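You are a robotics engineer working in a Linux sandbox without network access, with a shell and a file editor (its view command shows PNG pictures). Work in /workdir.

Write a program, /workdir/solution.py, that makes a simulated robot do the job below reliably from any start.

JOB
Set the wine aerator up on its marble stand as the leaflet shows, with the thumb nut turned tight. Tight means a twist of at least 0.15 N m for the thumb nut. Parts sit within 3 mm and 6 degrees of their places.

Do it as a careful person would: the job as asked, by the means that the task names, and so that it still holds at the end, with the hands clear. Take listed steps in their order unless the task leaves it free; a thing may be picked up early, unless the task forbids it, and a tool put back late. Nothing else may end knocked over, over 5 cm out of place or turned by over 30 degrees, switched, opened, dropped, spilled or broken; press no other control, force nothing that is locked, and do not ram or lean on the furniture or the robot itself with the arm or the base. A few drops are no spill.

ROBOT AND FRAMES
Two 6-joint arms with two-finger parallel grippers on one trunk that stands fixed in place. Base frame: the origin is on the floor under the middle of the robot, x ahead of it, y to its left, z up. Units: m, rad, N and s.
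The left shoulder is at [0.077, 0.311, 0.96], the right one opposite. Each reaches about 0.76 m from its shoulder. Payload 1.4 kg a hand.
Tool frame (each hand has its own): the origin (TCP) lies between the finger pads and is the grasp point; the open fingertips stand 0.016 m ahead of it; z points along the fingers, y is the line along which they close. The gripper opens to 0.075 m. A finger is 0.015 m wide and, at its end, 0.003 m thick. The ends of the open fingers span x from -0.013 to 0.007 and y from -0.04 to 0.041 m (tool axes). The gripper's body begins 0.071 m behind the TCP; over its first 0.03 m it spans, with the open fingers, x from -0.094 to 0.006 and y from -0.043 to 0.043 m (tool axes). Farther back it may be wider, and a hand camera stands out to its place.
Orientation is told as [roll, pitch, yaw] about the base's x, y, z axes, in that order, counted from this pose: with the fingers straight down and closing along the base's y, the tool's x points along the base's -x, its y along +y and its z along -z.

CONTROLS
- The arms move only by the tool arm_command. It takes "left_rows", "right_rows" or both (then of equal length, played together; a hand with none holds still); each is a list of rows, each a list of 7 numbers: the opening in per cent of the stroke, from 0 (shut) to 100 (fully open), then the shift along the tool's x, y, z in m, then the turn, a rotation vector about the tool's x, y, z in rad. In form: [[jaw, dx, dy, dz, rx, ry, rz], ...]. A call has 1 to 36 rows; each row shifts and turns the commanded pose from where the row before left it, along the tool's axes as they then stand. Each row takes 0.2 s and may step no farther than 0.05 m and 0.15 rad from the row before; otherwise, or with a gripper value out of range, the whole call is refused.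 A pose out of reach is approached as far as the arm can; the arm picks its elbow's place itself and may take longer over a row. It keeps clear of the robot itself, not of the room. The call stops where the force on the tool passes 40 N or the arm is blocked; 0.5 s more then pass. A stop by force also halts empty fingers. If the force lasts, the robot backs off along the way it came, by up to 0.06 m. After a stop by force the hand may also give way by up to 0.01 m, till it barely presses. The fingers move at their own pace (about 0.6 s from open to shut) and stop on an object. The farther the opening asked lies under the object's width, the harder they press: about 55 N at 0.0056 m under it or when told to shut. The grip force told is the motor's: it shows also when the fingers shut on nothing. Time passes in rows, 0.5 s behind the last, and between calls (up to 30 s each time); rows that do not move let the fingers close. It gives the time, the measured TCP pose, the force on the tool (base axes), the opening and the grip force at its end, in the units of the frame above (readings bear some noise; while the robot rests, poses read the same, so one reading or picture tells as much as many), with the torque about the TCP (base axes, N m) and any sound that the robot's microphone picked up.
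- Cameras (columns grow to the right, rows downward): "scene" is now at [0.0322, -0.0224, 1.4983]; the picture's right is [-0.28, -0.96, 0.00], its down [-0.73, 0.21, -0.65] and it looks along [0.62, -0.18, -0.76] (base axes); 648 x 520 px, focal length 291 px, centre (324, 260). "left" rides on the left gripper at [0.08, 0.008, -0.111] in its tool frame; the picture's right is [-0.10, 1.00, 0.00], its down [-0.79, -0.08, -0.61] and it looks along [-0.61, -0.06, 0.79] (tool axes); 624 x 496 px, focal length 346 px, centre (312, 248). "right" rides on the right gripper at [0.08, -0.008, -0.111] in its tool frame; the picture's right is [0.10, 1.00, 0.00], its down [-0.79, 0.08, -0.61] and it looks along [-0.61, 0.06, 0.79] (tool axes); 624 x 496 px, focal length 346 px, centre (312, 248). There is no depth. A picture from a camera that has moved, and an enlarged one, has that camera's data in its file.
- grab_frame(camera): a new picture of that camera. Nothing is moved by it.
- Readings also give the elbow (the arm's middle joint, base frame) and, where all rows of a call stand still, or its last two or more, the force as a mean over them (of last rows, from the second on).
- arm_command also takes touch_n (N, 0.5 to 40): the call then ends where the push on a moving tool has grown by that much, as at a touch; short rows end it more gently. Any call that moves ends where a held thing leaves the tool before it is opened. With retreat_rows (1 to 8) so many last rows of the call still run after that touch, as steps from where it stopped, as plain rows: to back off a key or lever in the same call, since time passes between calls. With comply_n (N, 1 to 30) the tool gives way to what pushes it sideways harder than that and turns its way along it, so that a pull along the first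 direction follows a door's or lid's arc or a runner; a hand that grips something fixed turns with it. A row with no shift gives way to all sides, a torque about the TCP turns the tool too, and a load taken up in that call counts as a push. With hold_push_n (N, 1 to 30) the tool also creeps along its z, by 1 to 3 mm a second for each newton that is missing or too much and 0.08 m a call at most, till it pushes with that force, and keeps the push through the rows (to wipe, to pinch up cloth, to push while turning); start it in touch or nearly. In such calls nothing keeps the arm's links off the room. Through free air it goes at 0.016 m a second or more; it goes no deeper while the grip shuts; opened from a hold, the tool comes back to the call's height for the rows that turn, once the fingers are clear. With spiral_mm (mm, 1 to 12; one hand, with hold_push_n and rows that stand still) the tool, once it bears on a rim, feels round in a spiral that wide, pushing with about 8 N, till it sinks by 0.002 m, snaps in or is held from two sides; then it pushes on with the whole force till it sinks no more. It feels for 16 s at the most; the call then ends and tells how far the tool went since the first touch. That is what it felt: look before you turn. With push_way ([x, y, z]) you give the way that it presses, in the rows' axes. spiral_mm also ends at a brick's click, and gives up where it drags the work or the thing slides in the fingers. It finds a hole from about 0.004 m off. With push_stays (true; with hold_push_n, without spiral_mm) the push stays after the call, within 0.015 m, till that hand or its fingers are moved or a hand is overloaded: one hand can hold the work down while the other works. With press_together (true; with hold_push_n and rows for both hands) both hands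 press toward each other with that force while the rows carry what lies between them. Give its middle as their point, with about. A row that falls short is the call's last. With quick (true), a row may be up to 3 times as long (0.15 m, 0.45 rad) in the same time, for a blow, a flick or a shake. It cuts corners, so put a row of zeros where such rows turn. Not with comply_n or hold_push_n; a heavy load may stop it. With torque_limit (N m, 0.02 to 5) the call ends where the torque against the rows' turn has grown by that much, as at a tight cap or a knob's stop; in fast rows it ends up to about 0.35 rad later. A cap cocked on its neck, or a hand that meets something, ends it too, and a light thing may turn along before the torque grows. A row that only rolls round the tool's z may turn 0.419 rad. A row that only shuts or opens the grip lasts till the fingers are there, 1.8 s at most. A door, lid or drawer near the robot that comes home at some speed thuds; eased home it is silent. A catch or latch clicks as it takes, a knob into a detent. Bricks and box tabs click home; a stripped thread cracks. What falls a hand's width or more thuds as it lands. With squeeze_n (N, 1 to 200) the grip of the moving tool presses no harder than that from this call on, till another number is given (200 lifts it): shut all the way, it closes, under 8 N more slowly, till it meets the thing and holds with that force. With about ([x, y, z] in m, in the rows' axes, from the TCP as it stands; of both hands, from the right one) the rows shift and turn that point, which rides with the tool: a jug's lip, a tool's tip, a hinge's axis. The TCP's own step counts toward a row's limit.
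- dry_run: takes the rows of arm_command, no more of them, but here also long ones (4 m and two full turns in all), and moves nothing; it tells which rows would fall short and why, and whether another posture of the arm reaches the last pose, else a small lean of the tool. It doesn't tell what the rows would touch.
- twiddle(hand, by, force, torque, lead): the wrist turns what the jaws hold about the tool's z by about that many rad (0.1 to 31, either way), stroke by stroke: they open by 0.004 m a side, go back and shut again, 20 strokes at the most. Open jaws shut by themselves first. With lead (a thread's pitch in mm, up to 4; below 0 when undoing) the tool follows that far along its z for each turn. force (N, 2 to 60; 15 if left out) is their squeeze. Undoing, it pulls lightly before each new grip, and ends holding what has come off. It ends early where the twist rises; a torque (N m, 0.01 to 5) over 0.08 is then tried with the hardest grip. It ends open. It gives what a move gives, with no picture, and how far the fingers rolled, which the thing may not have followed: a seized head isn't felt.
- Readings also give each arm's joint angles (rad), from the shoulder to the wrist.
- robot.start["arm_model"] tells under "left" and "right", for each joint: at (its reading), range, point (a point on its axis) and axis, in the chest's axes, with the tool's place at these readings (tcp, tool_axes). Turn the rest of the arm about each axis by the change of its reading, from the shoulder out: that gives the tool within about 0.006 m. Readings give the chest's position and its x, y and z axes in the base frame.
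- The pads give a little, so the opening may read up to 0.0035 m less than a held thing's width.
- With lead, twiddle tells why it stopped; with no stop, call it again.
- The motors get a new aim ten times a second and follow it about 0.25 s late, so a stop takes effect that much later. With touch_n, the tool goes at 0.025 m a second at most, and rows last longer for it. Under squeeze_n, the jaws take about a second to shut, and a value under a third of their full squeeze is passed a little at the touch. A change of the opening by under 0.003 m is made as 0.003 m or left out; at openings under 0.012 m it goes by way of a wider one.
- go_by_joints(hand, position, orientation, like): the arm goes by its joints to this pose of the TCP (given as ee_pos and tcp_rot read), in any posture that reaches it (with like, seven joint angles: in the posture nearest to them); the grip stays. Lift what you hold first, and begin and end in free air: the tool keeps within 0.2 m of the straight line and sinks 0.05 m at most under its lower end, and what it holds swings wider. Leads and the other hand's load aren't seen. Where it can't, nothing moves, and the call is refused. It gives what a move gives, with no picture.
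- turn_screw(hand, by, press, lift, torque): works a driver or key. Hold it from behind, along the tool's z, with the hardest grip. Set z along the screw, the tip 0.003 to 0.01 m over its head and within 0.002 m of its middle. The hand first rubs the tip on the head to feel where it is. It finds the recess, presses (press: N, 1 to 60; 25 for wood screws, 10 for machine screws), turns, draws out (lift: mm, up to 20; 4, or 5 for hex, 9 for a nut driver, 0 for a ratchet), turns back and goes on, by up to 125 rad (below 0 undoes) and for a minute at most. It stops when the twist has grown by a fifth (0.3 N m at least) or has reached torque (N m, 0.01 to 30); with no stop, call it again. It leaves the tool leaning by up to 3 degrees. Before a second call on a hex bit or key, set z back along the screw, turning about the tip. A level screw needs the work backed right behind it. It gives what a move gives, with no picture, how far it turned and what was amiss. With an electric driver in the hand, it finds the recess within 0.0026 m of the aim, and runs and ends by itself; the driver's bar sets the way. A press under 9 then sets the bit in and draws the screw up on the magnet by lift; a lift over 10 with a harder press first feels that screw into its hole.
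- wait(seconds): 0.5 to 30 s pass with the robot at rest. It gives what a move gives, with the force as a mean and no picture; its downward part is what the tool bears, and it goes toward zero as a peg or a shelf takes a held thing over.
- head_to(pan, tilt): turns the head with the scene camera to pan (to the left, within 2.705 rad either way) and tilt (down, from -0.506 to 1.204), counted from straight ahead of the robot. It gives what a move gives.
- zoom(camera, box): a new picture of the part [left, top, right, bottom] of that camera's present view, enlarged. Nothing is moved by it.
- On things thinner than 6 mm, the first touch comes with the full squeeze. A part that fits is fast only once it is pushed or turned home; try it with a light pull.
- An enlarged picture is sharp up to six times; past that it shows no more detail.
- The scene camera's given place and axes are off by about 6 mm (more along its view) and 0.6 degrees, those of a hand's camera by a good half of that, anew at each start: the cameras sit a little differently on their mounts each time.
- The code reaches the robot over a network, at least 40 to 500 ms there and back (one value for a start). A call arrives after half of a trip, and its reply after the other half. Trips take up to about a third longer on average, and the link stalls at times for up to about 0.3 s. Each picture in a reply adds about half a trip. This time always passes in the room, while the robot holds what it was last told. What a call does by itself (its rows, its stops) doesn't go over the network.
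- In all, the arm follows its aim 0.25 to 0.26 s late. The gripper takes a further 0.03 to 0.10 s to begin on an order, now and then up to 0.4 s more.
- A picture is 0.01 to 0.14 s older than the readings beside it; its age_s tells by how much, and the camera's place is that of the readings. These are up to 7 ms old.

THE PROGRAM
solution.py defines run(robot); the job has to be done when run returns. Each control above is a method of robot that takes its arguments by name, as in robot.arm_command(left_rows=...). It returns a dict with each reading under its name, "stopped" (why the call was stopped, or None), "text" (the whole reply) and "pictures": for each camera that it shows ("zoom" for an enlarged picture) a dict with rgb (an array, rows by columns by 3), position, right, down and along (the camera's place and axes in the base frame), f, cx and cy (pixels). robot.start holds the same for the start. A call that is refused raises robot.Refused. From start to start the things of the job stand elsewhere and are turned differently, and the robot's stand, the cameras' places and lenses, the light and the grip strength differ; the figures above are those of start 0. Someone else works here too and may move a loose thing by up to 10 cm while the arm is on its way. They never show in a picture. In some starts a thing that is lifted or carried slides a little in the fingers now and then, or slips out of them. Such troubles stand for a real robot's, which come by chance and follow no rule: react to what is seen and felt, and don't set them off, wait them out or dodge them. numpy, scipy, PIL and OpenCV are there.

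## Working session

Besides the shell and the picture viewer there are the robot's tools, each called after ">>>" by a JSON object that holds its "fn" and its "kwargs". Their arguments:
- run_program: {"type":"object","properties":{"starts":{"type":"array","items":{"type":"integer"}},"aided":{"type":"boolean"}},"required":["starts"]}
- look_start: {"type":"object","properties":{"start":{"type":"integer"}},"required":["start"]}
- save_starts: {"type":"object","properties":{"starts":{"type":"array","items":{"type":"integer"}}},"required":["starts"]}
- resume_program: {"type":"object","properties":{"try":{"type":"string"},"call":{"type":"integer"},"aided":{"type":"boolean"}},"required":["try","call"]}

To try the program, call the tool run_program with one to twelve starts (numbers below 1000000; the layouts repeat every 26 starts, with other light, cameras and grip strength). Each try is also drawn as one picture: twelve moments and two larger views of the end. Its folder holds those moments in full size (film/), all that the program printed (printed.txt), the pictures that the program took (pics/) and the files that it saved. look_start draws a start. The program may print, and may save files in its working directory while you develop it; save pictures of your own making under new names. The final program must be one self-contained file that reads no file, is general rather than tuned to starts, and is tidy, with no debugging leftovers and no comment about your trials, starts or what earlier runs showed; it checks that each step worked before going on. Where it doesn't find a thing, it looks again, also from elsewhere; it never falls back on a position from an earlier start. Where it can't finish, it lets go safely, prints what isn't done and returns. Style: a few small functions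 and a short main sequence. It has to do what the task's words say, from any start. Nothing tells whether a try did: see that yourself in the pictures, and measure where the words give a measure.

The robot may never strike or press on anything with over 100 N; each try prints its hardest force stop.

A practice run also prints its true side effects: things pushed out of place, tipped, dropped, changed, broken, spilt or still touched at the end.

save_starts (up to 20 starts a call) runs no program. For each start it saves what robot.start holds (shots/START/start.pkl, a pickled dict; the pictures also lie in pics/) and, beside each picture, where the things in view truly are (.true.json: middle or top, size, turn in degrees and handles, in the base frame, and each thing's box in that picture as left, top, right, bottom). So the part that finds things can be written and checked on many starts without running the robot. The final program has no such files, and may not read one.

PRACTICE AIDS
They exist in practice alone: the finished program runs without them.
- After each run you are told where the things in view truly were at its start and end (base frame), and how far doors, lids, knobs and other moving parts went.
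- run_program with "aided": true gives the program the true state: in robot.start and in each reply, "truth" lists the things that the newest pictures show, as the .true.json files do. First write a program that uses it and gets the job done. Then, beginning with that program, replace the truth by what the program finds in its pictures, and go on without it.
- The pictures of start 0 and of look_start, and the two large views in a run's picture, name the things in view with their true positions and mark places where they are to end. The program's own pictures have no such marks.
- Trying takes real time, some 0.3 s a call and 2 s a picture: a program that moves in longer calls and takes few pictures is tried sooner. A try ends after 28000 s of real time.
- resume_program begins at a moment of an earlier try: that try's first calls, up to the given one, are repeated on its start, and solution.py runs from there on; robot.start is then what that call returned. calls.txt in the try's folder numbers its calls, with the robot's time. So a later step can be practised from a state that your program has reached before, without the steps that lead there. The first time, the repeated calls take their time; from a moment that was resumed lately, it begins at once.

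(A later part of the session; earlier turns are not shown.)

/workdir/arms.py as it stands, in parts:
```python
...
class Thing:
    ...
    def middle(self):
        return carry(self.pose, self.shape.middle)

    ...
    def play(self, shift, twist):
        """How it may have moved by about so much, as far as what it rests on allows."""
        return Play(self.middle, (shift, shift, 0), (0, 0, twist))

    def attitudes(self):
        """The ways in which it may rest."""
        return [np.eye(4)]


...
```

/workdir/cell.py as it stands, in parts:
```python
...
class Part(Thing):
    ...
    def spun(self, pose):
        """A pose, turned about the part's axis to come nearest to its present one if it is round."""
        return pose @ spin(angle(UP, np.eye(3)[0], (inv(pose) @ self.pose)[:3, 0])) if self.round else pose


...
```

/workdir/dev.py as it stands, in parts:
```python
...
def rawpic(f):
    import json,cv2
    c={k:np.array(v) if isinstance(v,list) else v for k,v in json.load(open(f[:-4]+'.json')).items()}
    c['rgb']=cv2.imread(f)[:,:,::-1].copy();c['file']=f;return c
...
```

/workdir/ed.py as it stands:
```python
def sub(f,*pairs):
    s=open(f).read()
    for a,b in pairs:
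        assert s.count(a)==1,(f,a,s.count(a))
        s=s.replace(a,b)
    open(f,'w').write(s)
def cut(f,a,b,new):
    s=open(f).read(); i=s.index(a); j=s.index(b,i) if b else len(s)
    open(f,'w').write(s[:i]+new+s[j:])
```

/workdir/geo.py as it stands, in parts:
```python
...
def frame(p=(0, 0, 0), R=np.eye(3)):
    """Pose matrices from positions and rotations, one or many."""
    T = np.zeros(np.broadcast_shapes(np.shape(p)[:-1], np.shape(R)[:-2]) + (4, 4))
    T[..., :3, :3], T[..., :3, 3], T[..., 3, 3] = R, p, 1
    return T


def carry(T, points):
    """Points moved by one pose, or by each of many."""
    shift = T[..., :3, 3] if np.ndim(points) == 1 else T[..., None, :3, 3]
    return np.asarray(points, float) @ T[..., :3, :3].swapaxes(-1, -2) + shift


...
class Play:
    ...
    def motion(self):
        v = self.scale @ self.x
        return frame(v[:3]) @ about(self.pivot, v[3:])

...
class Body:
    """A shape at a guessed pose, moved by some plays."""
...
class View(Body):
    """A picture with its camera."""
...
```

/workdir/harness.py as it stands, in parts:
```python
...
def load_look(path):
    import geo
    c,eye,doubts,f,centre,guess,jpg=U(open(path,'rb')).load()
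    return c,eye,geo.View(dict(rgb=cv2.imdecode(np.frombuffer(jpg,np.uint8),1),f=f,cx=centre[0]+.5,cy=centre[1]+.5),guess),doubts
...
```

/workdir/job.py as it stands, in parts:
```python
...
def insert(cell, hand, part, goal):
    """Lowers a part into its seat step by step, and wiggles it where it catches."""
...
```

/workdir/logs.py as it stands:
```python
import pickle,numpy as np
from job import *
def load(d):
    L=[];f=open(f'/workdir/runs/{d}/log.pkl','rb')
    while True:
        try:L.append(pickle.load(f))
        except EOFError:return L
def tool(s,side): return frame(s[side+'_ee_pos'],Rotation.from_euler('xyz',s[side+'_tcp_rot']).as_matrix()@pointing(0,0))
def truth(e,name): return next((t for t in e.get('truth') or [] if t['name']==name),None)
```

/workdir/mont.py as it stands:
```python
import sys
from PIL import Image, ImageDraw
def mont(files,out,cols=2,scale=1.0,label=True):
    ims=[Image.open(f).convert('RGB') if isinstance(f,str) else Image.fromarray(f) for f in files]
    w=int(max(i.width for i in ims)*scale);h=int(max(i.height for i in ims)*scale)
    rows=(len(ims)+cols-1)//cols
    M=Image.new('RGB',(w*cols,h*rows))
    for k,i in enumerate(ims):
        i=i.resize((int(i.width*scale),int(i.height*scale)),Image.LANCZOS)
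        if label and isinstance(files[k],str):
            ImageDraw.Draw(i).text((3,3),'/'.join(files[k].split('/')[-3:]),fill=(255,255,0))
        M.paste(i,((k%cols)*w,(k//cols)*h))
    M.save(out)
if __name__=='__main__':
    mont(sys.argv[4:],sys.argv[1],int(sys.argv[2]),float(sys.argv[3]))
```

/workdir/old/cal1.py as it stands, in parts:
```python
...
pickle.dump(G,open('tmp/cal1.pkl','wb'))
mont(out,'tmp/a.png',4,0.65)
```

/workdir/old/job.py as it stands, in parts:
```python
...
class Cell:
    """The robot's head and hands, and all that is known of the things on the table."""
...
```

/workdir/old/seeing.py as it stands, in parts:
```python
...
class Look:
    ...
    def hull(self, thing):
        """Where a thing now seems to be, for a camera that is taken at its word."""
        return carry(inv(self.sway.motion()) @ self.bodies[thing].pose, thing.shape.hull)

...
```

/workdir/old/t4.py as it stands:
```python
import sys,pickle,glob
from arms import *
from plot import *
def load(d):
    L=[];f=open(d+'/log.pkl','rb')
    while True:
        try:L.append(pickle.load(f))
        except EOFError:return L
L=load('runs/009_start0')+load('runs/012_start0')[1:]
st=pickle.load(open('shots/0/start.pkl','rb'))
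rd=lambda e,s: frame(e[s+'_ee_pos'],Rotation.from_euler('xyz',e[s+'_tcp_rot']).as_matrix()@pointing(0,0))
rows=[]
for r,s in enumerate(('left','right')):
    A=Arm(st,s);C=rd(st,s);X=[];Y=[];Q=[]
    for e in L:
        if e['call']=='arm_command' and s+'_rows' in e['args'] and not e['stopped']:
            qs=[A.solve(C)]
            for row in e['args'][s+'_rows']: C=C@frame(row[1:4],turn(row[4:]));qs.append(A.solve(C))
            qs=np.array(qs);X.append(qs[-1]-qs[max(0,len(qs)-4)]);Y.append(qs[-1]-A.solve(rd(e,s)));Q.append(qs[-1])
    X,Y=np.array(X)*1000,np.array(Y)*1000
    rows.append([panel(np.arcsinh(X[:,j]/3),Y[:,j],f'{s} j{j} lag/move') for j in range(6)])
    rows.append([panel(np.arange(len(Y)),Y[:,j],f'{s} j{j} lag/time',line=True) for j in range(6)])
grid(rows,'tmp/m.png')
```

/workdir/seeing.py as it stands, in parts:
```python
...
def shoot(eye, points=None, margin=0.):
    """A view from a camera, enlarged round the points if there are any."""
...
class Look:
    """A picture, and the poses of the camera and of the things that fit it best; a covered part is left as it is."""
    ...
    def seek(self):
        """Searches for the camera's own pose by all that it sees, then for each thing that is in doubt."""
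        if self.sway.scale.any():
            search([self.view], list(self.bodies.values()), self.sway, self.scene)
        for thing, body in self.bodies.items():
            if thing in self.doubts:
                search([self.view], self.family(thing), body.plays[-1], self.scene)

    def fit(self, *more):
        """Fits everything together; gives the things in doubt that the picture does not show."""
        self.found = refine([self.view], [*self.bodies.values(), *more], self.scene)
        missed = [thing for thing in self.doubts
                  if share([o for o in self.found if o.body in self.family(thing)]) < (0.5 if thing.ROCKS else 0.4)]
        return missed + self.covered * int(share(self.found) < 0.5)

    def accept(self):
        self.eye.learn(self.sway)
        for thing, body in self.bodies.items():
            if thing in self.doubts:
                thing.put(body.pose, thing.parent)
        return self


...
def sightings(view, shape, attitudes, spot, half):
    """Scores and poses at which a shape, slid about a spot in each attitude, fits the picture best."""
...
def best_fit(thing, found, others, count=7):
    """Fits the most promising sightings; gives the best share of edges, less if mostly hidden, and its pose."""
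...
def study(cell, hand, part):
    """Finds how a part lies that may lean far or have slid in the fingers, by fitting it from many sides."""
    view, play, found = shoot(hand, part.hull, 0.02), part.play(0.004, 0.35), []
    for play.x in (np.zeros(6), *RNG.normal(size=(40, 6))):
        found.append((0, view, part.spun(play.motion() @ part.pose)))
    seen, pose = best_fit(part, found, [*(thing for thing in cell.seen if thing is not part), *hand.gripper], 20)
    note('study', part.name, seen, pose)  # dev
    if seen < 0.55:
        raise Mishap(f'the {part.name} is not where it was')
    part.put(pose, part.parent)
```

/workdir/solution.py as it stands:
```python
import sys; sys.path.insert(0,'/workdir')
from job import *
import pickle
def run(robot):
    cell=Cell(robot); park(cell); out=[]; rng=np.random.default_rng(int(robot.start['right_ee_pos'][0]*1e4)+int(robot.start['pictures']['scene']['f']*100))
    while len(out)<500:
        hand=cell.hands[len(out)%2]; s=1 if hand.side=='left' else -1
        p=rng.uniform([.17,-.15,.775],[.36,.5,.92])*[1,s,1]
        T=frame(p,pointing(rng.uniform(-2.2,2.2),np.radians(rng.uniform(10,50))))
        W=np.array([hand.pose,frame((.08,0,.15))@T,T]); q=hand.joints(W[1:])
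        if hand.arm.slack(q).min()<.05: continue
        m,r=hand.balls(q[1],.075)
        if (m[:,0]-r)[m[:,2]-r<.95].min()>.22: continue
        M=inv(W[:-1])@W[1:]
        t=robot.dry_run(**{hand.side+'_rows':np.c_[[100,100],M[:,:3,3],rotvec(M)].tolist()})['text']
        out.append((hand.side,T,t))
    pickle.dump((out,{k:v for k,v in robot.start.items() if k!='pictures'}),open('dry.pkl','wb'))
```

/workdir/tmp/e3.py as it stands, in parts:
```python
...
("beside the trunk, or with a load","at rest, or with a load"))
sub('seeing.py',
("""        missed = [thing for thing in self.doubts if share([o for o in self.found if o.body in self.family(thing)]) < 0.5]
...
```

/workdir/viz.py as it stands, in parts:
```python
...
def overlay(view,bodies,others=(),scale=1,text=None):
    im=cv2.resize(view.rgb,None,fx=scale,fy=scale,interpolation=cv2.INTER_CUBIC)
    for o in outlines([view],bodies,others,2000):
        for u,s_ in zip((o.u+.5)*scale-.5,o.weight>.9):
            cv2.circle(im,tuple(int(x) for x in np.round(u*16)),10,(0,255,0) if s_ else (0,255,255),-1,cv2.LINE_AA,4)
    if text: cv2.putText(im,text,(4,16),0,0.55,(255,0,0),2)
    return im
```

```bash
cd /workdir && cat harness.py stub.py res.py upg.py tr.sh mis.sh drops.sh; cat lay.py | head -30; cat t7.py
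```

```text
"""dev only: logging robot wrapper"""
import sys,pickle,time,os,numpy as np
try:
    import threadpoolctl; threadpoolctl.threadpool_limits(1)
except Exception: pass
np.set_printoptions(precision=4,suppress=True,linewidth=170)
MINE=('marble aerator stand','drip cup','ring arm','wine aerator','sediment sieve','thumb nut')
class Rec:
    def __init__(s,robot):
        s.r=robot; s.start=robot.start; s.Refused=robot.Refused; s.n=0; s.last=dict(robot.start); s.truth={}; s.t0=time.time()
        s._add('start',{},robot.start)
    def _add(s,n,k,r):
        e={a:b for a,b in r.items() if a!='pictures'}
        e['pictures']={a:{x:y for x,y in p.items() if x!='rgb'} for a,p in r.get('pictures',{}).items()}
        e['call']=n;e['args']=k;e['n']=s.n;e['tag']=''
        s.last.update({a:b for a,b in r.items() if a!='pictures'})
        for t in r.get('truth') or []:
            o=s.truth.get(t['name'])
            if o and t['name'] in MINE and s.n and np.linalg.norm(np.subtract(o['centre'],t['centre']))>0.0035: note('  TRUE',t['name'],o['centre'],'->',t['centre'],'yaw',t['yaw'],'tilt',t['tilt'])
            s.truth[t['name']]=t
        e['state']={a:b for a,b in s.last.items() if a not in('text','arm_model','pictures','truth')}
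        with open('log.pkl','ab') as f: pickle.dump(e,f)
    def __getattr__(s,n):
        if n.startswith('__'): raise AttributeError(n)
        def f(**k):
            r=getattr(s.r,n)(**k); s.n+=1; s._add(n,k,r)
            return r
        return f
    def __reduce__(s): return (type(None),())

import cv2, traceback
LOG=[None]; ROBOT=[None]
def fmt(a):
    if isinstance(a,np.ndarray):
        if a.shape==(4,4): return f"p{(a[:3,3]*1000).round(1)} yaw{np.degrees(np.arctan2(a[1,0],a[0,0])):.1f} tilt{np.degrees(np.arccos(np.clip(a[2,2],-1,1))):.1f}"
        if a.shape==(6,): return f"{(a[:3]*1000).round(1)}mm {np.degrees(a[3:]).round(1)}deg"
    if isinstance(a,(float,np.floating)): return f"{a:.4g}"
    if isinstance(a,tuple): return '('+','.join(fmt(x) for x in a)+')'
    return str(a)
def note(*a):
    r=ROBOT[0]
    with open('trace.txt','a') as f: f.write((f"[{r.n} {r.last.get('time_s',0):.0f}s] " if isinstance(r,Rec) else '')+' '.join(fmt(x) for x in a)+'\n')
def install(job,robot,overlays=True):
    """patch logging into the program's modules"""
    import seeing,viz,arms,cell
    ROBOT[0]=robot; job.note=cell.note=seeing.note=arms.note=note; os.makedirs('ov',exist_ok=True)
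    def checkpoint(c):
        truth_error(c); save(f'{robot.n}',c); note('   real',round(time.time()-robot.t0),'cpu',round(time.process_time()))
    job.checkpoint=checkpoint
    if hasattr(seeing.Look,'_fit'): return
    seeing.Look._fit=seeing.Look.fit
    init=seeing.Look.__init__
    def snap(s,c,eye,view,doubts):
        with open(f'ov/{getattr(ROBOT[0],"n",0):04d}.pkl','wb') as f:
            Small(f).dump((c,eye,doubts,view.f,view.centre,view.guess,cv2.imencode('.jpg',view.rgb,[1,97])[1].tobytes()))
        init(s,c,eye,view,doubts)
    seeing.Look.__init__=snap
    def fit(s,*more):
        r=s._fit(*more); n=getattr(ROBOT[0],'n',0)
        txt=' '.join(f"{t.name.split()[-1]}{seeing.share([o for o in s.found if o.body in s.family(t)]):.2f}" for t in s.doubts)+(f' COVERED{seeing.share(s.found):.2f}' if s.covered else '')
        note('    fit',s.eye.side,f'x{s.view.f/s.eye.lens["f"]:.1f}',txt,'sway',s.sway.scale@s.sway.x,'MISSED' if r else '')
        if overlays:
            cv2.imwrite(f'ov/{n:04d}.jpg',viz.overlay(s.view,list(s.bodies.values()),s.scene,text=f'{n} '+txt)[:,:,::-1])
        return r
    seeing.Look.fit=fit
    arms.Hand._command=arms.Hand.command
    def command(s,moves,**k):
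        why=s._command(moves,**k); L=ROBOT[0].last
        note('      move',s.side,len(moves),'d',np.r_[moves[:,:3,3].sum(0),arms.rotvec(moves).sum(0)],'F',np.array(L[s.side+'_force']),'T',np.array(L[s.side+'_torque']),'gap',s.gap,why or '')
        return why
    arms.Hand.command=command
class P(pickle.Pickler):
    def persistent_id(s,o):
        import parts
        if isinstance(o,Rec): return 'robot'
        if isinstance(o,parts.Shape):
            for k,v in vars(parts).items():
                if v is o: return k
class Small(P):
    def persistent_id(s,o):
        if isinstance(o,np.ndarray) and o.size>600: return 'robot'
        return P.persistent_id(s,o)
def load_look(path):
    import geo
    c,eye,doubts,f,centre,guess,jpg=U(open(path,'rb')).load()
    return c,eye,geo.View(dict(rgb=cv2.imdecode(np.frombuffer(jpg,np.uint8),1),f=f,cx=centre[0]+.5,cy=centre[1]+.5),guess),doubts
class U(pickle.Unpickler):
    def persistent_load(s,k):
        import parts
        return ROBOT[0] if k=='robot' else getattr(parts,k)
def save(name,*state):
    with open(f'ck_{name}.pkl','wb') as f: P(f).dump((ROBOT[0].n,state))
    note('CHECKPOINT',name,'call',ROBOT[0].n)
def restore(path):
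    n,state=U(open(path,'rb')).load(); ROBOT[0].n=n
    return state
def truth_error(cell):
    import json
    N={'stand':'marble aerator stand','sieve':'sediment sieve','aerator':'wine aerator'}
    T=ROBOT[0].truth; out=[]
    if N['stand'] not in T: return
    d0=cell.stand.middle-T[N['stand']]['centre']
    for p in cell.parts:
        t=T.get(N.get(p.name,p.name))
        if t and p.local is not None: out.append(f"{p.name.split()[-1]}{((p.middle-t['centre']-d0)*1000).round().astype(int)}")
    note('vs truth: stand',(d0*1000).round(),*out)
import sys; sys.path.insert(0,'/workdir')
import job, harness, traceback
def run(robot):
    robot=harness.Rec(robot); harness.install(job,robot)
    try: job.run(robot)
    except Exception: harness.note(traceback.format_exc()); print(traceback.format_exc()[-300:])
"""dev: solution.py for resuming; reads resume.json {try, call, steps}"""
import sys,json; sys.path.insert(0,'/workdir')
import job, harness, traceback, upg
def run(robot):
    cfg=json.load(open('/workdir/resume.json'))
    robot=harness.Rec(robot); harness.install(job,robot)
    try:
        cell,=harness.restore(f"/workdir/runs/{cfg['try']}/ck_{cfg['call']}.pkl")
        upg.upgrade(cell,robot)
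        exec(cfg['code'],dict(vars(job),cell=cell,robot=robot,note=harness.note))
    except Exception: harness.note(traceback.format_exc()); print(traceback.format_exc()[-300:])
def upgrade(cell,robot):
    """dev: copy the state of an old checkpoint into a fresh Cell"""
    import job
    for old,new in zip(cell.parts,fresh(cell,robot).parts):
        for k,v in vars(new).items():
            if k not in('parent','local','base'): setattr(old,k,v)
    for h in cell.hands: h.read(robot.start); h.aim=h.pose
    for b in fresh(cell,robot).room[3:]: cell.room=[r for r in cell.room if r.name!='trunk' or r.shape.blocks[0,2]>.3]+[b]*(len(cell.room)<6)
    return cell
def fresh(cell,robot):
    import job,pickle
    class R: start=pickle.load(open('/workdir/shots/0/start.pkl','rb'))
    return job.Cell(R)
#!/bin/bash
# tr.sh run_start from to [m]: compact trace between two call numbers (m = with moves)
f=$(ls -d /workdir/runs/$1)/trace.txt
awk -v a=$2 -v b=$3 '{n=substr($1,2)+0; if(n>=a&&n<=b) print}' $f | { if [ "$4" = m ]; then cat; else grep -v "      move"; fi; } | grep -v "CHECKPOINT\| real " | sed 's/ sway \[0. 0. 0.\]mm \[0. 0. 0.\]deg//; s/  */ /g; s/\[ /[/g; s/ \]/]/g; s/ [0-9]*s\]/]/' | cut -c1-170
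#!/bin/bash
# mis.sh run: mishaps, escalations and stops of each start
for d in /workdir/runs/$1_start*; do echo "== $(basename $d)"; grep "MISHAP\|MISSED\|stopped\|Traceback\|Error" $d/trace.txt | sed 's/sway.*deg//; s/move \(left\|right\).*gap/gap/; s/  */ /g' | cut -c1-${2:-130}; done
#!/bin/bash
# drops.sh run: the true motion at every drop or stop
for d in /workdir/runs/$1_start*; do grep -B3 "move.*\(left the tool\|passed its limit\|blocked\)" $d/trace.txt | grep "TRUE\|stopped" | sed "s/^/$(basename $d | cut -c10-) /; s/  */ /g; s/ d \[.*deg F/ F/; s/; the commanded.*//; s/(the readings.*//" | cut -c1-150; done
"""dev: true layouts, from shots"""
import json,glob,pickle
from job import *
NAMES={'stand':'marble aerator stand','cup':'drip cup','ring_arm':'ring arm','nut':'thumb nut','aerator':'wine aerator','sieve':'sediment sieve'}
def truth(n):
    T={}
    for f in glob.glob(f'/workdir/shots/{n}/pics/*.true.json'):
        for t in json.load(open(f))['things']: T[t['name']]=t
    return T
def board_of(T):
    b=T.get('black work board')
    return b and frame([*b['centre'][:2],.769])@spin(np.radians(b['yaw']))
if __name__=='__main__':
    for n in range(26):
        T=truth(n)
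        if not T: continue
        B=board_of(T)
        if B is None: B=frame((.468,0,.769))@spin(-np.pi/2)
        y=np.degrees(np.arctan2(B[1,0],B[0,0]))
        print(n,(B[:2,3]*1000).round().astype(int),round(y),*[f"{k[:3]}({','.join(str(int(round(v*1000))) for v in carry(inv(B),T[v]['centre'])[:2])}{','+str(round((T[v]['yaw']-y+180)%360-180)) if k in('stand','ring_arm') else ''}{' t%d'%T[v]['tilt'] if T[v]['tilt']>3 else ''})" for k,v in NAMES.items() if v in T])
"""dev: plans a whole job offline, with faked motion, on true or random layouts"""
import sys,time,job,arms,cell as C,harness
from lay import *
def fake(s,moves,**k):
    for m in moves: s.reading=s.reading@m
    s.gap=s.load.width if s.load else s.jaw*.00075
arms.Hand.command=fake
class L: covered=[]
job.examine=C.examine=lambda *a,**k:L
job.study=lambda *a:None
class R: start=pickle.load(open('/workdir/shots/0/start.pkl','rb')); Refused=KeyError
LOG=[]
job.note=lambda *a: LOG.append(f"{a[1].split()[-1][:3]}:{a[2][0]}{a[3]:.1f}/{round(np.degrees(np.r_[TILTS,FLAT_TILTS][a[4][1]//(2 if a[1] in('ring arm','thumb nut') else 1)]))}{'R' if a[5] else ''}") if a[0]=='plan' else None
def rest(part,p,yaw,tilt=0,way=0):
    Rm=turn(np.radians(tilt)*np.array([-np.sin(way),np.cos(way),0]))@turn((way if tilt>10 and part.round else yaw)*UP)
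    return frame(p,Rm)@frame(-part.shape.middle)
def new():
    c=Cell(R)
    for h in c.hands: h.calibrated=True; h.reading=h.rest; h.grip=(lambda h:lambda gap,**k:(h.open_to(gap),setattr(h,'gap',gap or c.next.width)))(h)
    return c
def true_cell(n):
    c=new(); T=truth(n); B=board_of(T)
    if B is None: B=frame((.468,0,.769))@spin(-np.pi/2)
    c.board.put(B); c.holder.put(B@frame((.135,-.045,0)))
    for k,v in NAMES.items():
        t=T[v]; p=getattr(c,k); loc=carry(inv(B),t['centre'])
        out=B[:3,0]*np.sign(loc[0]) if abs(loc[0])-.25>abs(loc[1])-.1 else B[:3,1]*np.sign(loc[1])
        p.put(rest(p,t['centre'],np.radians(t['yaw']),t['tilt'],np.arctan2(out[1],out[0])))
    return c
BOARDS=[(468,0,-90),(418,50,-90),(437,-58,-45),(465,-68,-90),(508,-58,-45),(437,84,-45),(518,50,-90),(459,-85,-45),(543,-22,-45),(402,119,-45),(427,12,-45),(518,-50,-90)]
def random_cell(n):
    g=np.random.default_rng(n); c=new(); x,y,a=BOARDS[n%len(BOARDS)]; B=frame((x/1000,y/1000,.769))@spin(np.radians(a))
    c.board.put(B); c.holder.put(B@frame((.135,-.045,0)))
    for p,xy,prob,reach in ((c.stand,(5,40),.2,.06),(c.ring_arm,(-170,50),.25,.08),(c.cup,(-125,-55),.75,.2),(c.nut,(-205,-50),.65,.25),(c.aerator,(135,-45),.95,.16),(c.sieve,(205,40),.9,.2)):
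        move=g.random()<prob
        for k in range(5000):
            q=np.array(xy)/1000+(move or k>0)*g.uniform(-reach,reach,2); T=B@rest(p,[*q,p.shape.middle[2]],(move or k>0)*g.uniform(-np.pi,np.pi))
            if not(move or k) and p is c.aerator: break
            h=carry(T,p.shape.hull)
            if (abs(q)<[.25,.1]).all() and (p is not c.stand or (abs(carry(inv(B),h)[:,:2])<[.25,.1]).all()) and all(o.distance(h).min()>.006 and p.shape.distance(carry(inv(T),o.hull)).min()>.006 for o in c.seen[1:]): break
        p.put(T)
    return c
def play(c):
    LOG.clear(); park(c)
    for _ in range(12):
        if not undone(c): return 'ok'
        try:
            if not c.tight and c.nut.mounted:
                h,s=max(((h,stroke_of(c,h)) for h in c.hands),key=lambda o:len(o[1])); LOG.append(f'stroke:{h.side[0]}{len(s)}')
                if len(s)<10: return 'FAIL stroke'
                approach(c,h,c.nut,s[0]); c.tight=True; c.nut.local=c.nut.place
            else: undone(c)[0][1]()
            park(c)
        except Mishap as m:
            LOG.append(f'[{m}]')
            if sum('[' in l for l in LOG)>2: return 'FAIL'
            for h in c.hands: withdraw(c,h)
            with suppress(Mishap): park(c)
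    return 'FAIL rounds'
def one(n):
    c=true_cell(n) if n<26 else random_cell(n); t=time.time()
    return f"{n} {play(c)} {' '.join(LOG)} {time.time()-t:.0f}s"
if __name__=='__main__':
    from multiprocessing import Pool
    N=sum([list(range(*map(int,a.split(':')))) if ':' in a else [int(a)] for a in sys.argv[1:]],[])
    for r in Pool(2).imap(one,N): print(r,flush=True)
```

```bash
cd /workdir && ls runs | tail -15; grep -n "study\|found\|plan\|MISHAP" runs/032_start19/trace.txt | cut -c1-150 | head -40; cat t6.py t4.py; python lay.py
```

```text
027_start57
028_start57
029_start57
030_start13
030_start14
030_start15
030_start16
030_start17
030_start18
030_start19
030_start20
032_start19
033_start19
034_start0
034_start1
5:[5 6s] found stand 0.8864 p[438.5 152.1 770. ] yaw-45.1 tilt0.0
7:[7 6s] found board 0.877 p[405.1 127.6 770. ] yaw-44.6 tilt0.0
10:[13 6s] found ring arm 0.9285 p[357.7 273.3 769.7] yaw146.2 tilt0.7
11:[13 6s] found aerator 0.9089 p[535.3  63.5 769.9] yaw-45.1 tilt0.3
12:[13 6s] found holder 0.926 p[470.4   0.2 770. ] yaw-44.5 tilt0.0
13:[13 6s] found sieve 0.9064 p[362.4  83.3 769.3] yaw-44.6 tilt0.3
14:[13 6s] found drip cup 0.8868 p[277.  175.4 771.4] yaw-44.5 tilt0.7
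15:[13 6s] found thumb nut 0.7697 p[255.2  93.7 771.9] yaw-45.4 tilt41.6
19:[13 6s] plan drip cup right 1.038 (8,3) False
87:[54 72s] plan ring arm left 1.821 (3,1) True
132:[83 114s] plan ring arm left 0.7821 (0,3) False
185:[114 152s] plan thumb nut left 0.7018 (6,7) False
189:[117 161s] study thumb nut 0.4935 p[251.8  92.7 777.1] yaw-55.3 tilt92.3
190:[117 161s] MISHAP the thumb nut is not where it was
"""dev: the head finder on the recorded pictures of real runs"""
import sys,glob,job,cell as C,harness,time
from job import *
from logs import load
from dev import rawpic
N={'stand':'marble aerator stand','sieve':'sediment sieve','aerator':'wine aerator'}
for d in sorted(sum([glob.glob(f'/workdir/runs/{a}') for a in sys.argv[1:]],[])):
    ck=min(glob.glob(d+'/ck_*.pkl'),key=lambda f:int(f.split('_')[-1][:-4]))
    n,(c,)=harness.U(open(ck,'rb')).load(); L=load(d.split('/')[-1]); T={}
    for e in L[:n+1]: T.update({t['name']:t for t in e.get('truth') or []})
    Z=sorted(glob.glob(d+'/pics/*_zoom.png'))[sum(e['call']=='zoom' for e in L[:n+1])-4:][:4]
    C.shoot=lambda eye,*a:View(rawpic(Z.pop(0)),eye.pose@eye.mount)
    S={}; C.note=lambda *a:S.update({a[1]:a[2]}); t=time.time()
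    find_things(c,[c.holder,*c.parts]); d0=c.stand.middle-T[N['stand']]['centre']; out=[]
    for p in c.parts:
        tr=T[N.get(p.name,p.name)]
        out.append(f"{p.name.split()[-1]} {S.get(p.name,0):.2f} "+('NONE' if p.local is None else f"{np.abs(p.middle-tr['centre']-d0).max()*1000:.0f}mm t{np.degrees(np.arccos(p.pose[2,2])):.0f}/{tr['tilt']}"))
    print(d.split('_')[-1],' | '.join(out),f"holder {S.get('holder',0):.2f} {time.time()-t:.0f}s",flush=True)
import job,cell as C,harness,sys,time,os
from job import *
from emu import Emu
import arms
os.chdir('tmp')
S={}
def note(*a):
    if a[0]=='found': S[a[1]]=a[2]
    if a[0] in('found board','found stand'): S[a[0][6:]]=a[1]
job.note=C.note=note
def fake(s,moves,**k):
    for m in moves: s.reading=s.reading@m
arms.Hand.command=fake
N={'stand':'marble aerator stand','sieve':'sediment sieve','aerator':'wine aerator'}
for n in map(int,sys.argv[1:]):
    rb=Emu(n);cell=Cell(rb)
    take_stock(cell);T=rb.truth;d0=cell.stand.middle-T[N['stand']]['centre'];out=[]
    for p in cell.parts:
        t=T[N.get(p.name,p.name)]
        out.append(f"{p.name.split()[-1]} {S[p.name]:.2f} "+('NONE' if p.local is None else f"{np.abs(p.middle-t['centre']-d0).max()*1000:.0f}mm t{np.degrees(np.arccos(p.pose[2,2])):.0f}/{t['tilt']}"))
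    print(n,f"b{S['board']:.2f} s{S['stand']:.2f}",' | '.join(out),f"holder {S['holder']:.2f}",None if cell.holder.local is None else ((inv(cell.board.pose)@cell.holder.pose)[:2,3]*1000).round(),flush=True)
0 [468   0] -90 sta(5,40,0) cup(-125,-55) rin(-170,50,0) nut(6,-96) aer(202,-51) sie(187,51)
1 [418  50] -90 sta(5,40,0) cup(-125,-55) rin(-170,50,0) nut(-58,-111 t41) aer(133,5) sie(256,-54 t28)
2 [437 -58] -45 sta(5,40,0) cup(-156,50) rin(-249,106,91) nut(-205,-49) aer(-23,-61) sie(240,4)
3 [465 -68] -90 sta(5,40,0) cup(-84,-56) rin(-178,26,-174) nut(-205,-50) aer(158,33) sie(40,-78)
4 [508 -58] -45 sta(5,40,0) cup(-143,-34) rin(-170,50,0) nut(-58,-89) aer(199,-95) sie(59,-95)
5 [468   0] -90 sta(5,40,0) cup(-74,-69) rin(-170,50,0) nut(-261,90 t15) aer(49,-73) sie(181,62)
6 [437  84] -45 sta(6,40,0) cup(-66,-95) rin(-170,49,0) nut(-182,-46) aer(69,-74) sie(229,-35)
7 [518  50] -90 sta(32,39,4) cup(46,-91) rin(-170,50,0) nut(-205,-50) aer(157,-96) sie(257,-26 t25)
8 [459 -85] -45 sta(4,40,0) cup(-125,-56) rin(-171,49,0) nut(-62,-68) aer(85,-68) sie(240,-76)
9 [464  41] -90 sta(5,40,0) cup(-36,-80) rin(-170,51,0) nut(-173,-10) aer(159,38) sie(260,-5 t21)
10 [418  50] -90 sta(5,40,0) cup(-81,-61) rin(-170,50,0) nut(18,-77) aer(164,47) sie(249,-47)
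11 [435  10] -45 sta(5,40,0) cup(134,6) rin(-175,42,163) nut(-206,-49) aer(-42,-88) sie(177,-98)
12 [468   0] -90 sta(5,40,0) cup(-16,-80) rin(-170,50,0) nut(-142,-60) aer(233,65) sie(216,-21)
13 [463  39] -89 sta(6,40,0) cup(-125,-55) rin(-169,50,0) nut(-205,-49) aer(-6,-73) sie(256,18 t26)
14 [543 -22] -45 sta(6,40,0) cup(-75,-62) rin(-170,49,0) nut(-140,-41) aer(136,-45) sie(54,-106 t27)
15 [468   0] -90 sta(9,-17,64) cup(-134,-56) rin(-170,50,0) nut(-205,-50) aer(225,-51) sie(205,40)
16 [468   0] -90 sta(5,40,0) cup(-16,-79) rin(-170,50,0) nut(-218,-10) aer(166,-87) sie(168,42)
17 [418  50] -90 sta(5,40,0) cup(-45,-65) rin(-170,50,0) nut(62,-44) aer(132,10) sie(261,43 t20)
18 [518  50] -90 sta(-2,-14,-89) cup(-137,-31) rin(-170,50,0) nut(-205,-50) aer(117,33) sie(241,23)
19 [402 119] -45 sta(4,40,0) cup(-125,-56) rin(-180,62,-170) nut(-82,-122 t82) aer(136,45) sie(0,-62)
20 [427  12] -45 sta(4,40,0) cup(-86,-74) rin(-170,50,0) nut(-205,-51) aer(4,-62) sie(231,32)
```

```bash
cd /workdir && python - <<'E'
from ed import sub
sub('seeing.py',('''    view, play, found = shoot(hand, part.hull, 0.02), part.play(0.004, 0.35), []
    for play.x in (np.zeros(6), *RNG.normal(size=(40, 6))):
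        found.append((0, view, part.spun(play.motion() @ part.pose)))
    seen, pose = best_fit(part, found, [*(thing for thing in cell.seen if thing is not part), *hand.gripper], 20)
''','''    view, play, found = shoot(hand, part.hull, 0.02), part.play(0.004, 0.35), []
    for play.x in (np.zeros(6), *RNG.normal(size=(40, 6))):
        found.append((0, view, part.spun(play.motion() @ part.pose)))
    spot = frame([*part.middle[:2], cell.board.pose[2, 3]])
    afresh = [] if part.parent else sightings(view, part.shape, part.attitudes(), spot, (.02, .02))
    others = [*(thing for thing in cell.seen if thing is not part), *hand.gripper]
    seen, pose = max((best_fit(part, guesses, others, 20) for guesses in (found, afresh)), key=lambda fit: fit[0])
'''))
E
ls runs/032_start19/ov | tail -6; ls runs/032_start19/pics | tail -6; grep -n "def rawpic" -A8 dev.py; ./tr.sh 032_start19 112 118
```

```text
0113.jpg
0113.pkl
0114.jpg
0114.pkl
0116.jpg
0116.pkl
135_zoom.json
135_zoom.png
137_zoom.json
137_zoom.png
139_zoom.json
139_zoom.png
70:def rawpic(f):
71-    import json,cv2
72-    c={k:np.array(v) if isinstance(v,list) else v for k,v in json.load(open(f[:-4]+'.json')).items()}
73-    c['rgb']=cv2.imread(f)[:,:,::-1].copy();c['file']=f;return c
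74-def camto(rb,side,target,dist,yaw,tilt,off=0.25,**k):
75-    R=T(yaw,tilt); cam=np.array([0.08,0,-0.111]); a=0.657-off
76-    d=R@np.array([-np.sin(a),0,np.cos(a)])
77-    return move(rb,side,np.array(target)-d*dist-R@cam,R,**k)
[112] fit scene x6.0 nut0.73 
[112] seat thumb nut [-146.9 -93.9 -208.6]mm [-28.1 31.2 0.9]deg
[113] fit scene x6.0 aerator0.91 
[114] fit scene x6.0 sieve0.94 
[114] vs truth: stand [4. 8. 1.] cup[0 1 0] arm[0 0 0] nut[-3 -2 5] aerator[1 1 0] sieve[0 0 -1]
[114] plan thumb nut left 0.7018 (6,7) False
[114] way 0.002559 [0.1462 0.0371] 61
[116] fit left x2.0 nut0.63 sway [1.6 2.4 -0.2]mm [0.3 -0. 0.2]deg 
[117] study thumb nut 0.4935 p[251.8 92.7 777.1] yaw-55.3 tilt92.3
[117] MISHAP the thumb nut is not where it was
```

```bash
cd /workdir && cat > t9.py <<'E'
"""dev: study() on a recorded picture:  t9.py RUN look_call pic part"""
import sys,harness,time,seeing,viz
from job import *
from dev import rawpic
d='/workdir/runs/'+sys.argv[1]
c,eye,view,doubts=harness.load_look(f'{d}/ov/{int(sys.argv[2]):04d}.pkl')
fresh=Cell(type('R',(),dict(start=__import__('pickle').load(open('shots/0/start.pkl','rb')))))
for old,new in zip(c.parts,fresh.parts):
    for k,v in vars(new).items():
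        if k not in('parent','local','base'): setattr(old,k,v)
part=getattr(c,sys.argv[4])
look=Look(c,eye,view,doubts); look.seek(); look.fit(); look.accept()
seeing.note=lambda *a:print(*map(harness.fmt,a))
V=View(rawpic(f'{d}/pics/{sys.argv[3]}_zoom.png'),eye.pose@eye.mount)
seeing.shoot=lambda *a:V
print(harness.fmt(part.pose),part.middle)
p0=part.pose
for k in range(4):
    part.put(p0); t=time.time()
    try: study(c,eye,part)
    except Mishap as m: print(m)
    print(part.middle,part.pose[:3,2],round(time.time()-t,1))
cv2.imwrite('tmp/a.png',viz.overlay(V,[Body(part.shape,part.pose)],[])[:,:,::-1])
E
python - <<'E'
import json,glob
for f in sorted(glob.glob('/workdir/runs/032_start19/pics/*.json'))[-4:]:
    c=json.load(open(f)); print(f[-20:],c['f'],c['position'])
E
OPENBLAS_NUM_THREADS=1 python t9.py 032_start19 116 139 nut; python - <<'E'
import sys; sys.path.insert(0,'/workdir')
from logs import load
L=load('032_start19')
for e in L[::-1]:
    t=[t for t in e.get('truth') or [] if t['name']=='thumb nut']
    if t: print(e['n'],t); break
E
```

```text
9/pics/134_zoom.json 1486.5 [0.0302, 0.0001, 1.4917]
9/pics/135_zoom.json 1486.0 [0.0302, 0.0001, 1.4917]
9/pics/137_zoom.json 679.3 [0.2074, 0.0421, 0.9576]
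9/pics/139_zoom.json 1037.8 [0.2073, 0.0422, 0.9576]
p[254.9  94.7 768.8] yaw-47.9 tilt42.6 [0.2598 0.0982 0.7754]
study thumb nut 0.5448 p[253.   92.9 774.5] yaw-52.6 tilt93.7
the thumb nut is not where it was
[0.2598 0.0982 0.7754] [0.5506 0.394  0.7359] 2.0
study thumb nut 0.4224 p[254.7  94.4 769.6] yaw-48.2 tilt45.6
the thumb nut is not where it was
[0.2598 0.0982 0.7754] [0.5506 0.394  0.7359] 1.9
study thumb nut 0.5009 p[257.1  95.8 764.3] yaw-48.6 tilt37.6
the thumb nut is not where it was
[0.2598 0.0982 0.7754] [0.5506 0.394  0.7359] 1.8
study thumb nut 0.5091 p[252.9  92.3 775.3] yaw-50.0 tilt92.1
the thumb nut is not where it was
[0.2598 0.0982 0.7754] [0.5506 0.394  0.7359] 1.8
121 [{'name': 'thumb nut', 'centre': [0.258, 0.091, 0.773], 'size': [0.028, 0.028, 0.018], 'yaw': 125.0, 'tilt': 82, 'foot_top_z': [0.754, 0.793]}]
```

```bash
cd /workdir && python mont.py tmp/m.png 2 1 runs/032_start19/pics/139_zoom.png tmp/a.png
```

```text
(no output)
```

View /workdir/tmp/m.png

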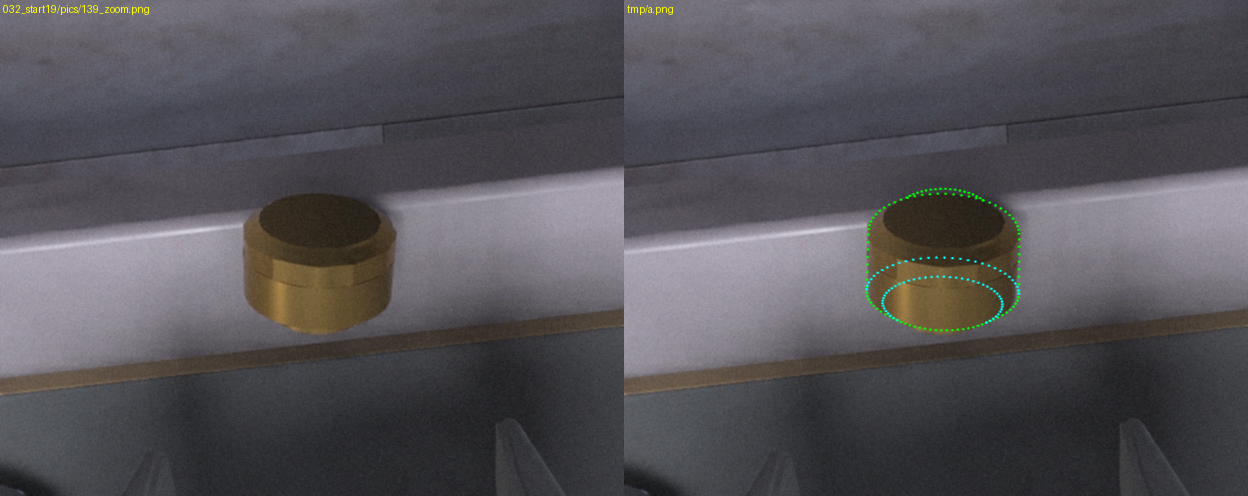

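```bash
cd /workdir && cat >> t9.py <<'E'
if len(sys.argv)>5:
    part.put(p0)
    spot = frame([*part.middle[:2], c.board.pose[2, 3]])
    F=sorted(sightings(V,part.shape,part.attitudes(),spot,(.02,.02)),key=lambda f:-f[0])
    ims=[]
    for f in F[:12]:
        s,p=best_fit(part,[f],[t for t in c.seen if t is not part],1)
        print(round(f[0],2),carry(f[2],part.shape.middle),f[2][:3,2],'->',round(s,2),carry(p,part.shape.middle),p[:3,2])
        ims.append(viz.overlay(V,[Body(part.shape,p)],[])[160:360,220:420,::-1])
    cv2.imwrite('tmp/a.png',np.vstack([np.hstack(ims[:6]),np.hstack(ims[6:])]))
E
OPENBLAS_NUM_THREADS=1 python t9.py 032_start19 116 139 nut x | tail -12
```

```text
0.67 [0.2578 0.0962 0.7846] [0.7586 0.6365 0.1392] -> 0.38 [0.2571 0.0963 0.7841] [0.7755 0.6291 0.0524]
0.67 [0.2598 0.0942 0.7846] [0.6626 0.7359 0.1392] -> 0.42 [0.2583 0.0957 0.7836] [ 0.7117  0.7024 -0.0099]
0.66 [0.2598 0.0942 0.7846] [0.9047 0.4028 0.1392] -> 0.3 [0.2584 0.0964 0.7845] [0.9227 0.3791 0.0695]
0.65 [0.2578 0.0962 0.7846] [0.8398 0.5248 0.1392] -> 0.41 [0.2575 0.0965 0.784 ] [ 0.8262  0.5634 -0.0004]
0.65 [0.2578 0.0962 0.779 ] [0. 0. 1.] -> 0.33 [0.2572 0.0962 0.7778] [0.1513 0.1153 0.9817]
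0.63 [0.2578 0.0962 0.7846] [-0.8011 -0.5821  0.1392] -> 0.39 [0.2582 0.0972 0.7838] [-0.7919 -0.6092  0.0417]
0.61 [0.2598 0.0942 0.7846] [0.5538 0.821  0.1392] -> 0.31 [0.2594 0.0945 0.7851] [ 0.5957  0.8021 -0.0428]
0.61 [0.2598 0.0942 0.7846] [0.9519 0.273  0.1392] -> 0.2 [0.2591 0.0972 0.7846] [0.9447 0.2925 0.1481]
0.61 [0.2598 0.0962 0.7846] [-0.7123 -0.6879  0.1392] -> 0.45 [0.2582 0.0973 0.7832] [-0.7421 -0.6676  0.0593]
0.6 [0.2598 0.0982 0.7846] [ 0.7586 -0.6365  0.1392] -> 0.26 [0.2594 0.0981 0.7844] [ 0.7601 -0.6477  0.0521]
0.6 [0.2598 0.0982 0.7846] [-0.4951  0.8576  0.1392] -> 0.24 [0.2594 0.0988 0.7846] [-0.4975  0.8553  0.1446]
0.59 [0.2598 0.0962 0.7846] [-0.6097 -0.7803  0.1392] -> 0.3 [0.2575 0.0967 0.7847] [-0.6425 -0.7625  0.0756]
```

View /workdir/tmp/a.png

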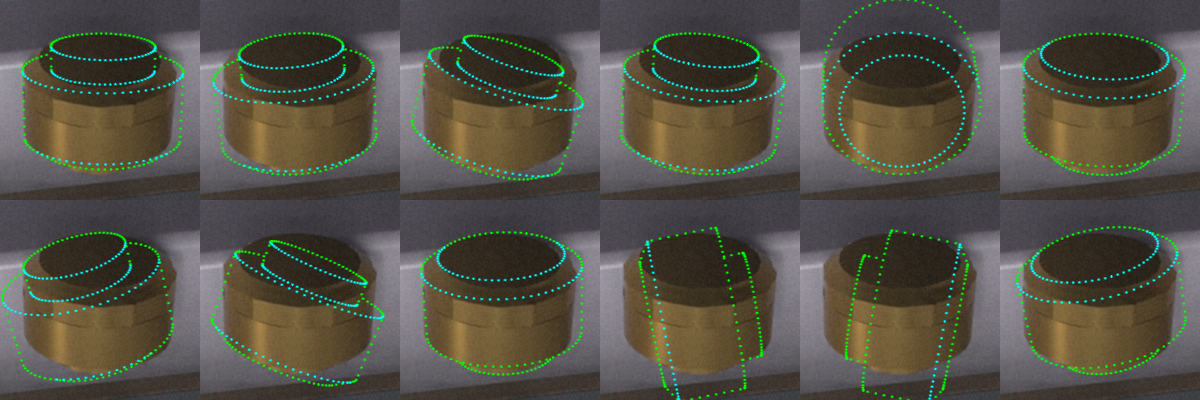

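```bash
cd /workdir && python - <<'E'
from ed import sub
sub('seeing.py',('''    view, play, found = shoot(hand, part.hull, 0.02), part.play(0.004, 0.35), []
    for play.x in (np.zeros(6), *RNG.normal(size=(40, 6))):
        found.append((0, view, part.spun(play.motion() @ part.pose)))
    spot = frame([*part.middle[:2], cell.board.pose[2, 3]])
    afresh = [] if part.parent else sightings(view, part.shape, part.attitudes(), spot, (.02, .02))
    others = [*(thing for thing in cell.seen if thing is not part), *hand.gripper]
    seen, pose = max((best_fit(part, guesses, others, 20) for guesses in (found, afresh)), key=lambda fit: fit[0])
''','''    view, play, searches = shoot(hand, part.hull, 0.02), part.play(0.004, 0.35), [[]]
    for play.x in (np.zeros(6), *RNG.normal(size=(40, 6))):
        searches[0].append((0, view, part.spun(play.motion() @ part.pose)))
    for level in () if part.parent else (cell.board.hull[:, 2].min(), cell.board.hull[:, 2].max()):
        searches.append(sightings(view, part.shape, part.attitudes(), frame([*part.middle[:2], level]), (.02, .02)))
    others = [*(thing for thing in cell.seen if thing is not part), *hand.gripper]
    seen, pose = max((best_fit(part, found, others, 20) for found in searches), key=lambda fit: fit[0])
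'''))
E
OPENBLAS_NUM_THREADS=1 python t9.py 032_start19 116 139 nut; (OPENBLAS_NUM_THREADS=1 python t4.py 0 1 2 3 4 5 & OPENBLAS_NUM_THREADS=1 python t4.py 6 7 8 9 10 11; wait) 2>&1 | tail -14
```

```text
p[254.9  94.7 768.8] yaw-47.9 tilt42.6 [0.2598 0.0982 0.7754]
study thumb nut 0.7885 p[267.9 104.5 773.8] yaw-164.3 tilt82.2
[0.2609 0.0989 0.775 ] [-0.7771 -0.6147  0.1351] 2.9
study thumb nut 0.7817 p[267.9 104.4 773.8] yaw-154.6 tilt82.3
[0.2609 0.0989 0.775 ] [-0.7773 -0.6146  0.1342] 2.7
study thumb nut 0.7901 p[267.9 104.5 773.8] yaw-164.6 tilt82.2
[0.2609 0.0989 0.7751] [-0.777  -0.6148  0.1351] 2.8
study thumb nut 0.7831 p[267.9 104.5 773.8] yaw-155.7 tilt82.3
[0.2609 0.0989 0.775 ] [-0.7772 -0.6148  0.1342] 2.9
0 b0.94 s0.71 cup 0.90 1mm t0/0 | arm 0.90 1mm t0/0 | nut 0.81 1mm t3/0 | aerator 0.88 1mm t0/0 | sieve 0.85 1mm t0/0 holder 0.91 [135. -45.]
6 b0.85 s0.62 cup 0.69 2mm t13/0 | arm 0.88 2mm t0/0 | nut 0.68 3mm t3/0 | aerator 0.88 2mm t0/0 | sieve 0.86 3mm t0/0 holder 0.91 [136. -44.]
1 b0.93 s0.85 cup 0.91 2mm t0/0 | arm 0.89 3mm t1/0 | nut 0.66 7mm t30/41 | aerator 0.85 1mm t1/0 | sieve 0.72 4mm t28/28 holder 0.91 [135. -44.]
7 b0.90 s0.76 cup 0.92 1mm t0/0 | arm 0.90 3mm t0/0 | nut 0.77 3mm t1/0 | aerator 0.90 2mm t0/0 | sieve 0.71 2mm t25/25 holder 0.92 [135. -45.]
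2 b0.74 s0.82 cup 0.73 1mm t8/0 | arm 0.87 1mm t1/0 | nut 0.63 2mm t7/0 | aerator 0.81 2mm t1/0 | sieve 0.86 1mm t1/0 holder 0.94 [136. -45.]
8 b0.83 s0.75 cup 0.72 2mm t10/0 | arm 0.85 2mm t0/0 | nut 0.77 3mm t7/0 | aerator 0.85 1mm t1/0 | sieve 0.86 1mm t0/0 holder 0.69 [134. -45.]
3 b0.94 s0.77 cup 0.86 1mm t0/0 | arm 0.88 1mm t1/0 | nut 0.66 0mm t2/0 | aerator 0.80 1mm t0/0 | sieve 0.90 0mm t0/0 holder 0.91 [135. -45.]
9 b0.75 s0.86 cup 0.94 1mm t0/0 | arm 0.88 2mm t0/0 | nut 0.84 2mm t1/0 | aerator 0.81 2mm t0/0 | sieve 0.73 2mm t22/21 holder 0.91 [135. -45.]
4 b0.67 s0.80 cup 0.74 1mm t8/0 | arm 0.86 1mm t1/0 | nut 0.72 1mm t9/0 | aerator 0.86 0mm t0/0 | sieve 0.84 0mm t1/0 holder 0.93 [136. -45.]
10 b0.89 s0.83 cup 0.79 1mm t0/0 | arm 0.90 2mm t0/0 | nut 0.73 1mm t3/0 | aerator 0.83 2mm t0/0 | sieve 0.78 3mm t1/0 holder 0.89 [135. -44.]
5 b0.95 s0.80 cup 0.84 2mm t1/0 | arm 0.91 1mm t1/0 | nut 0.78 7mm t17/15 | aerator 0.87 0mm t0/0 | sieve 0.85 0mm t0/0 holder 0.89 [135. -45.]
11 b0.62 s0.82 cup 0.77 2mm t5/0 | arm 0.89 2mm t0/0 | nut 0.64 2mm t6/0 | aerator 0.81 2mm t0/0 | sieve 0.76 2mm t1/0 holder 0.94 [136. -46.]
```

```bash
cd /workdir && cp stub.py solution.py
```

```text
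(no output)
```

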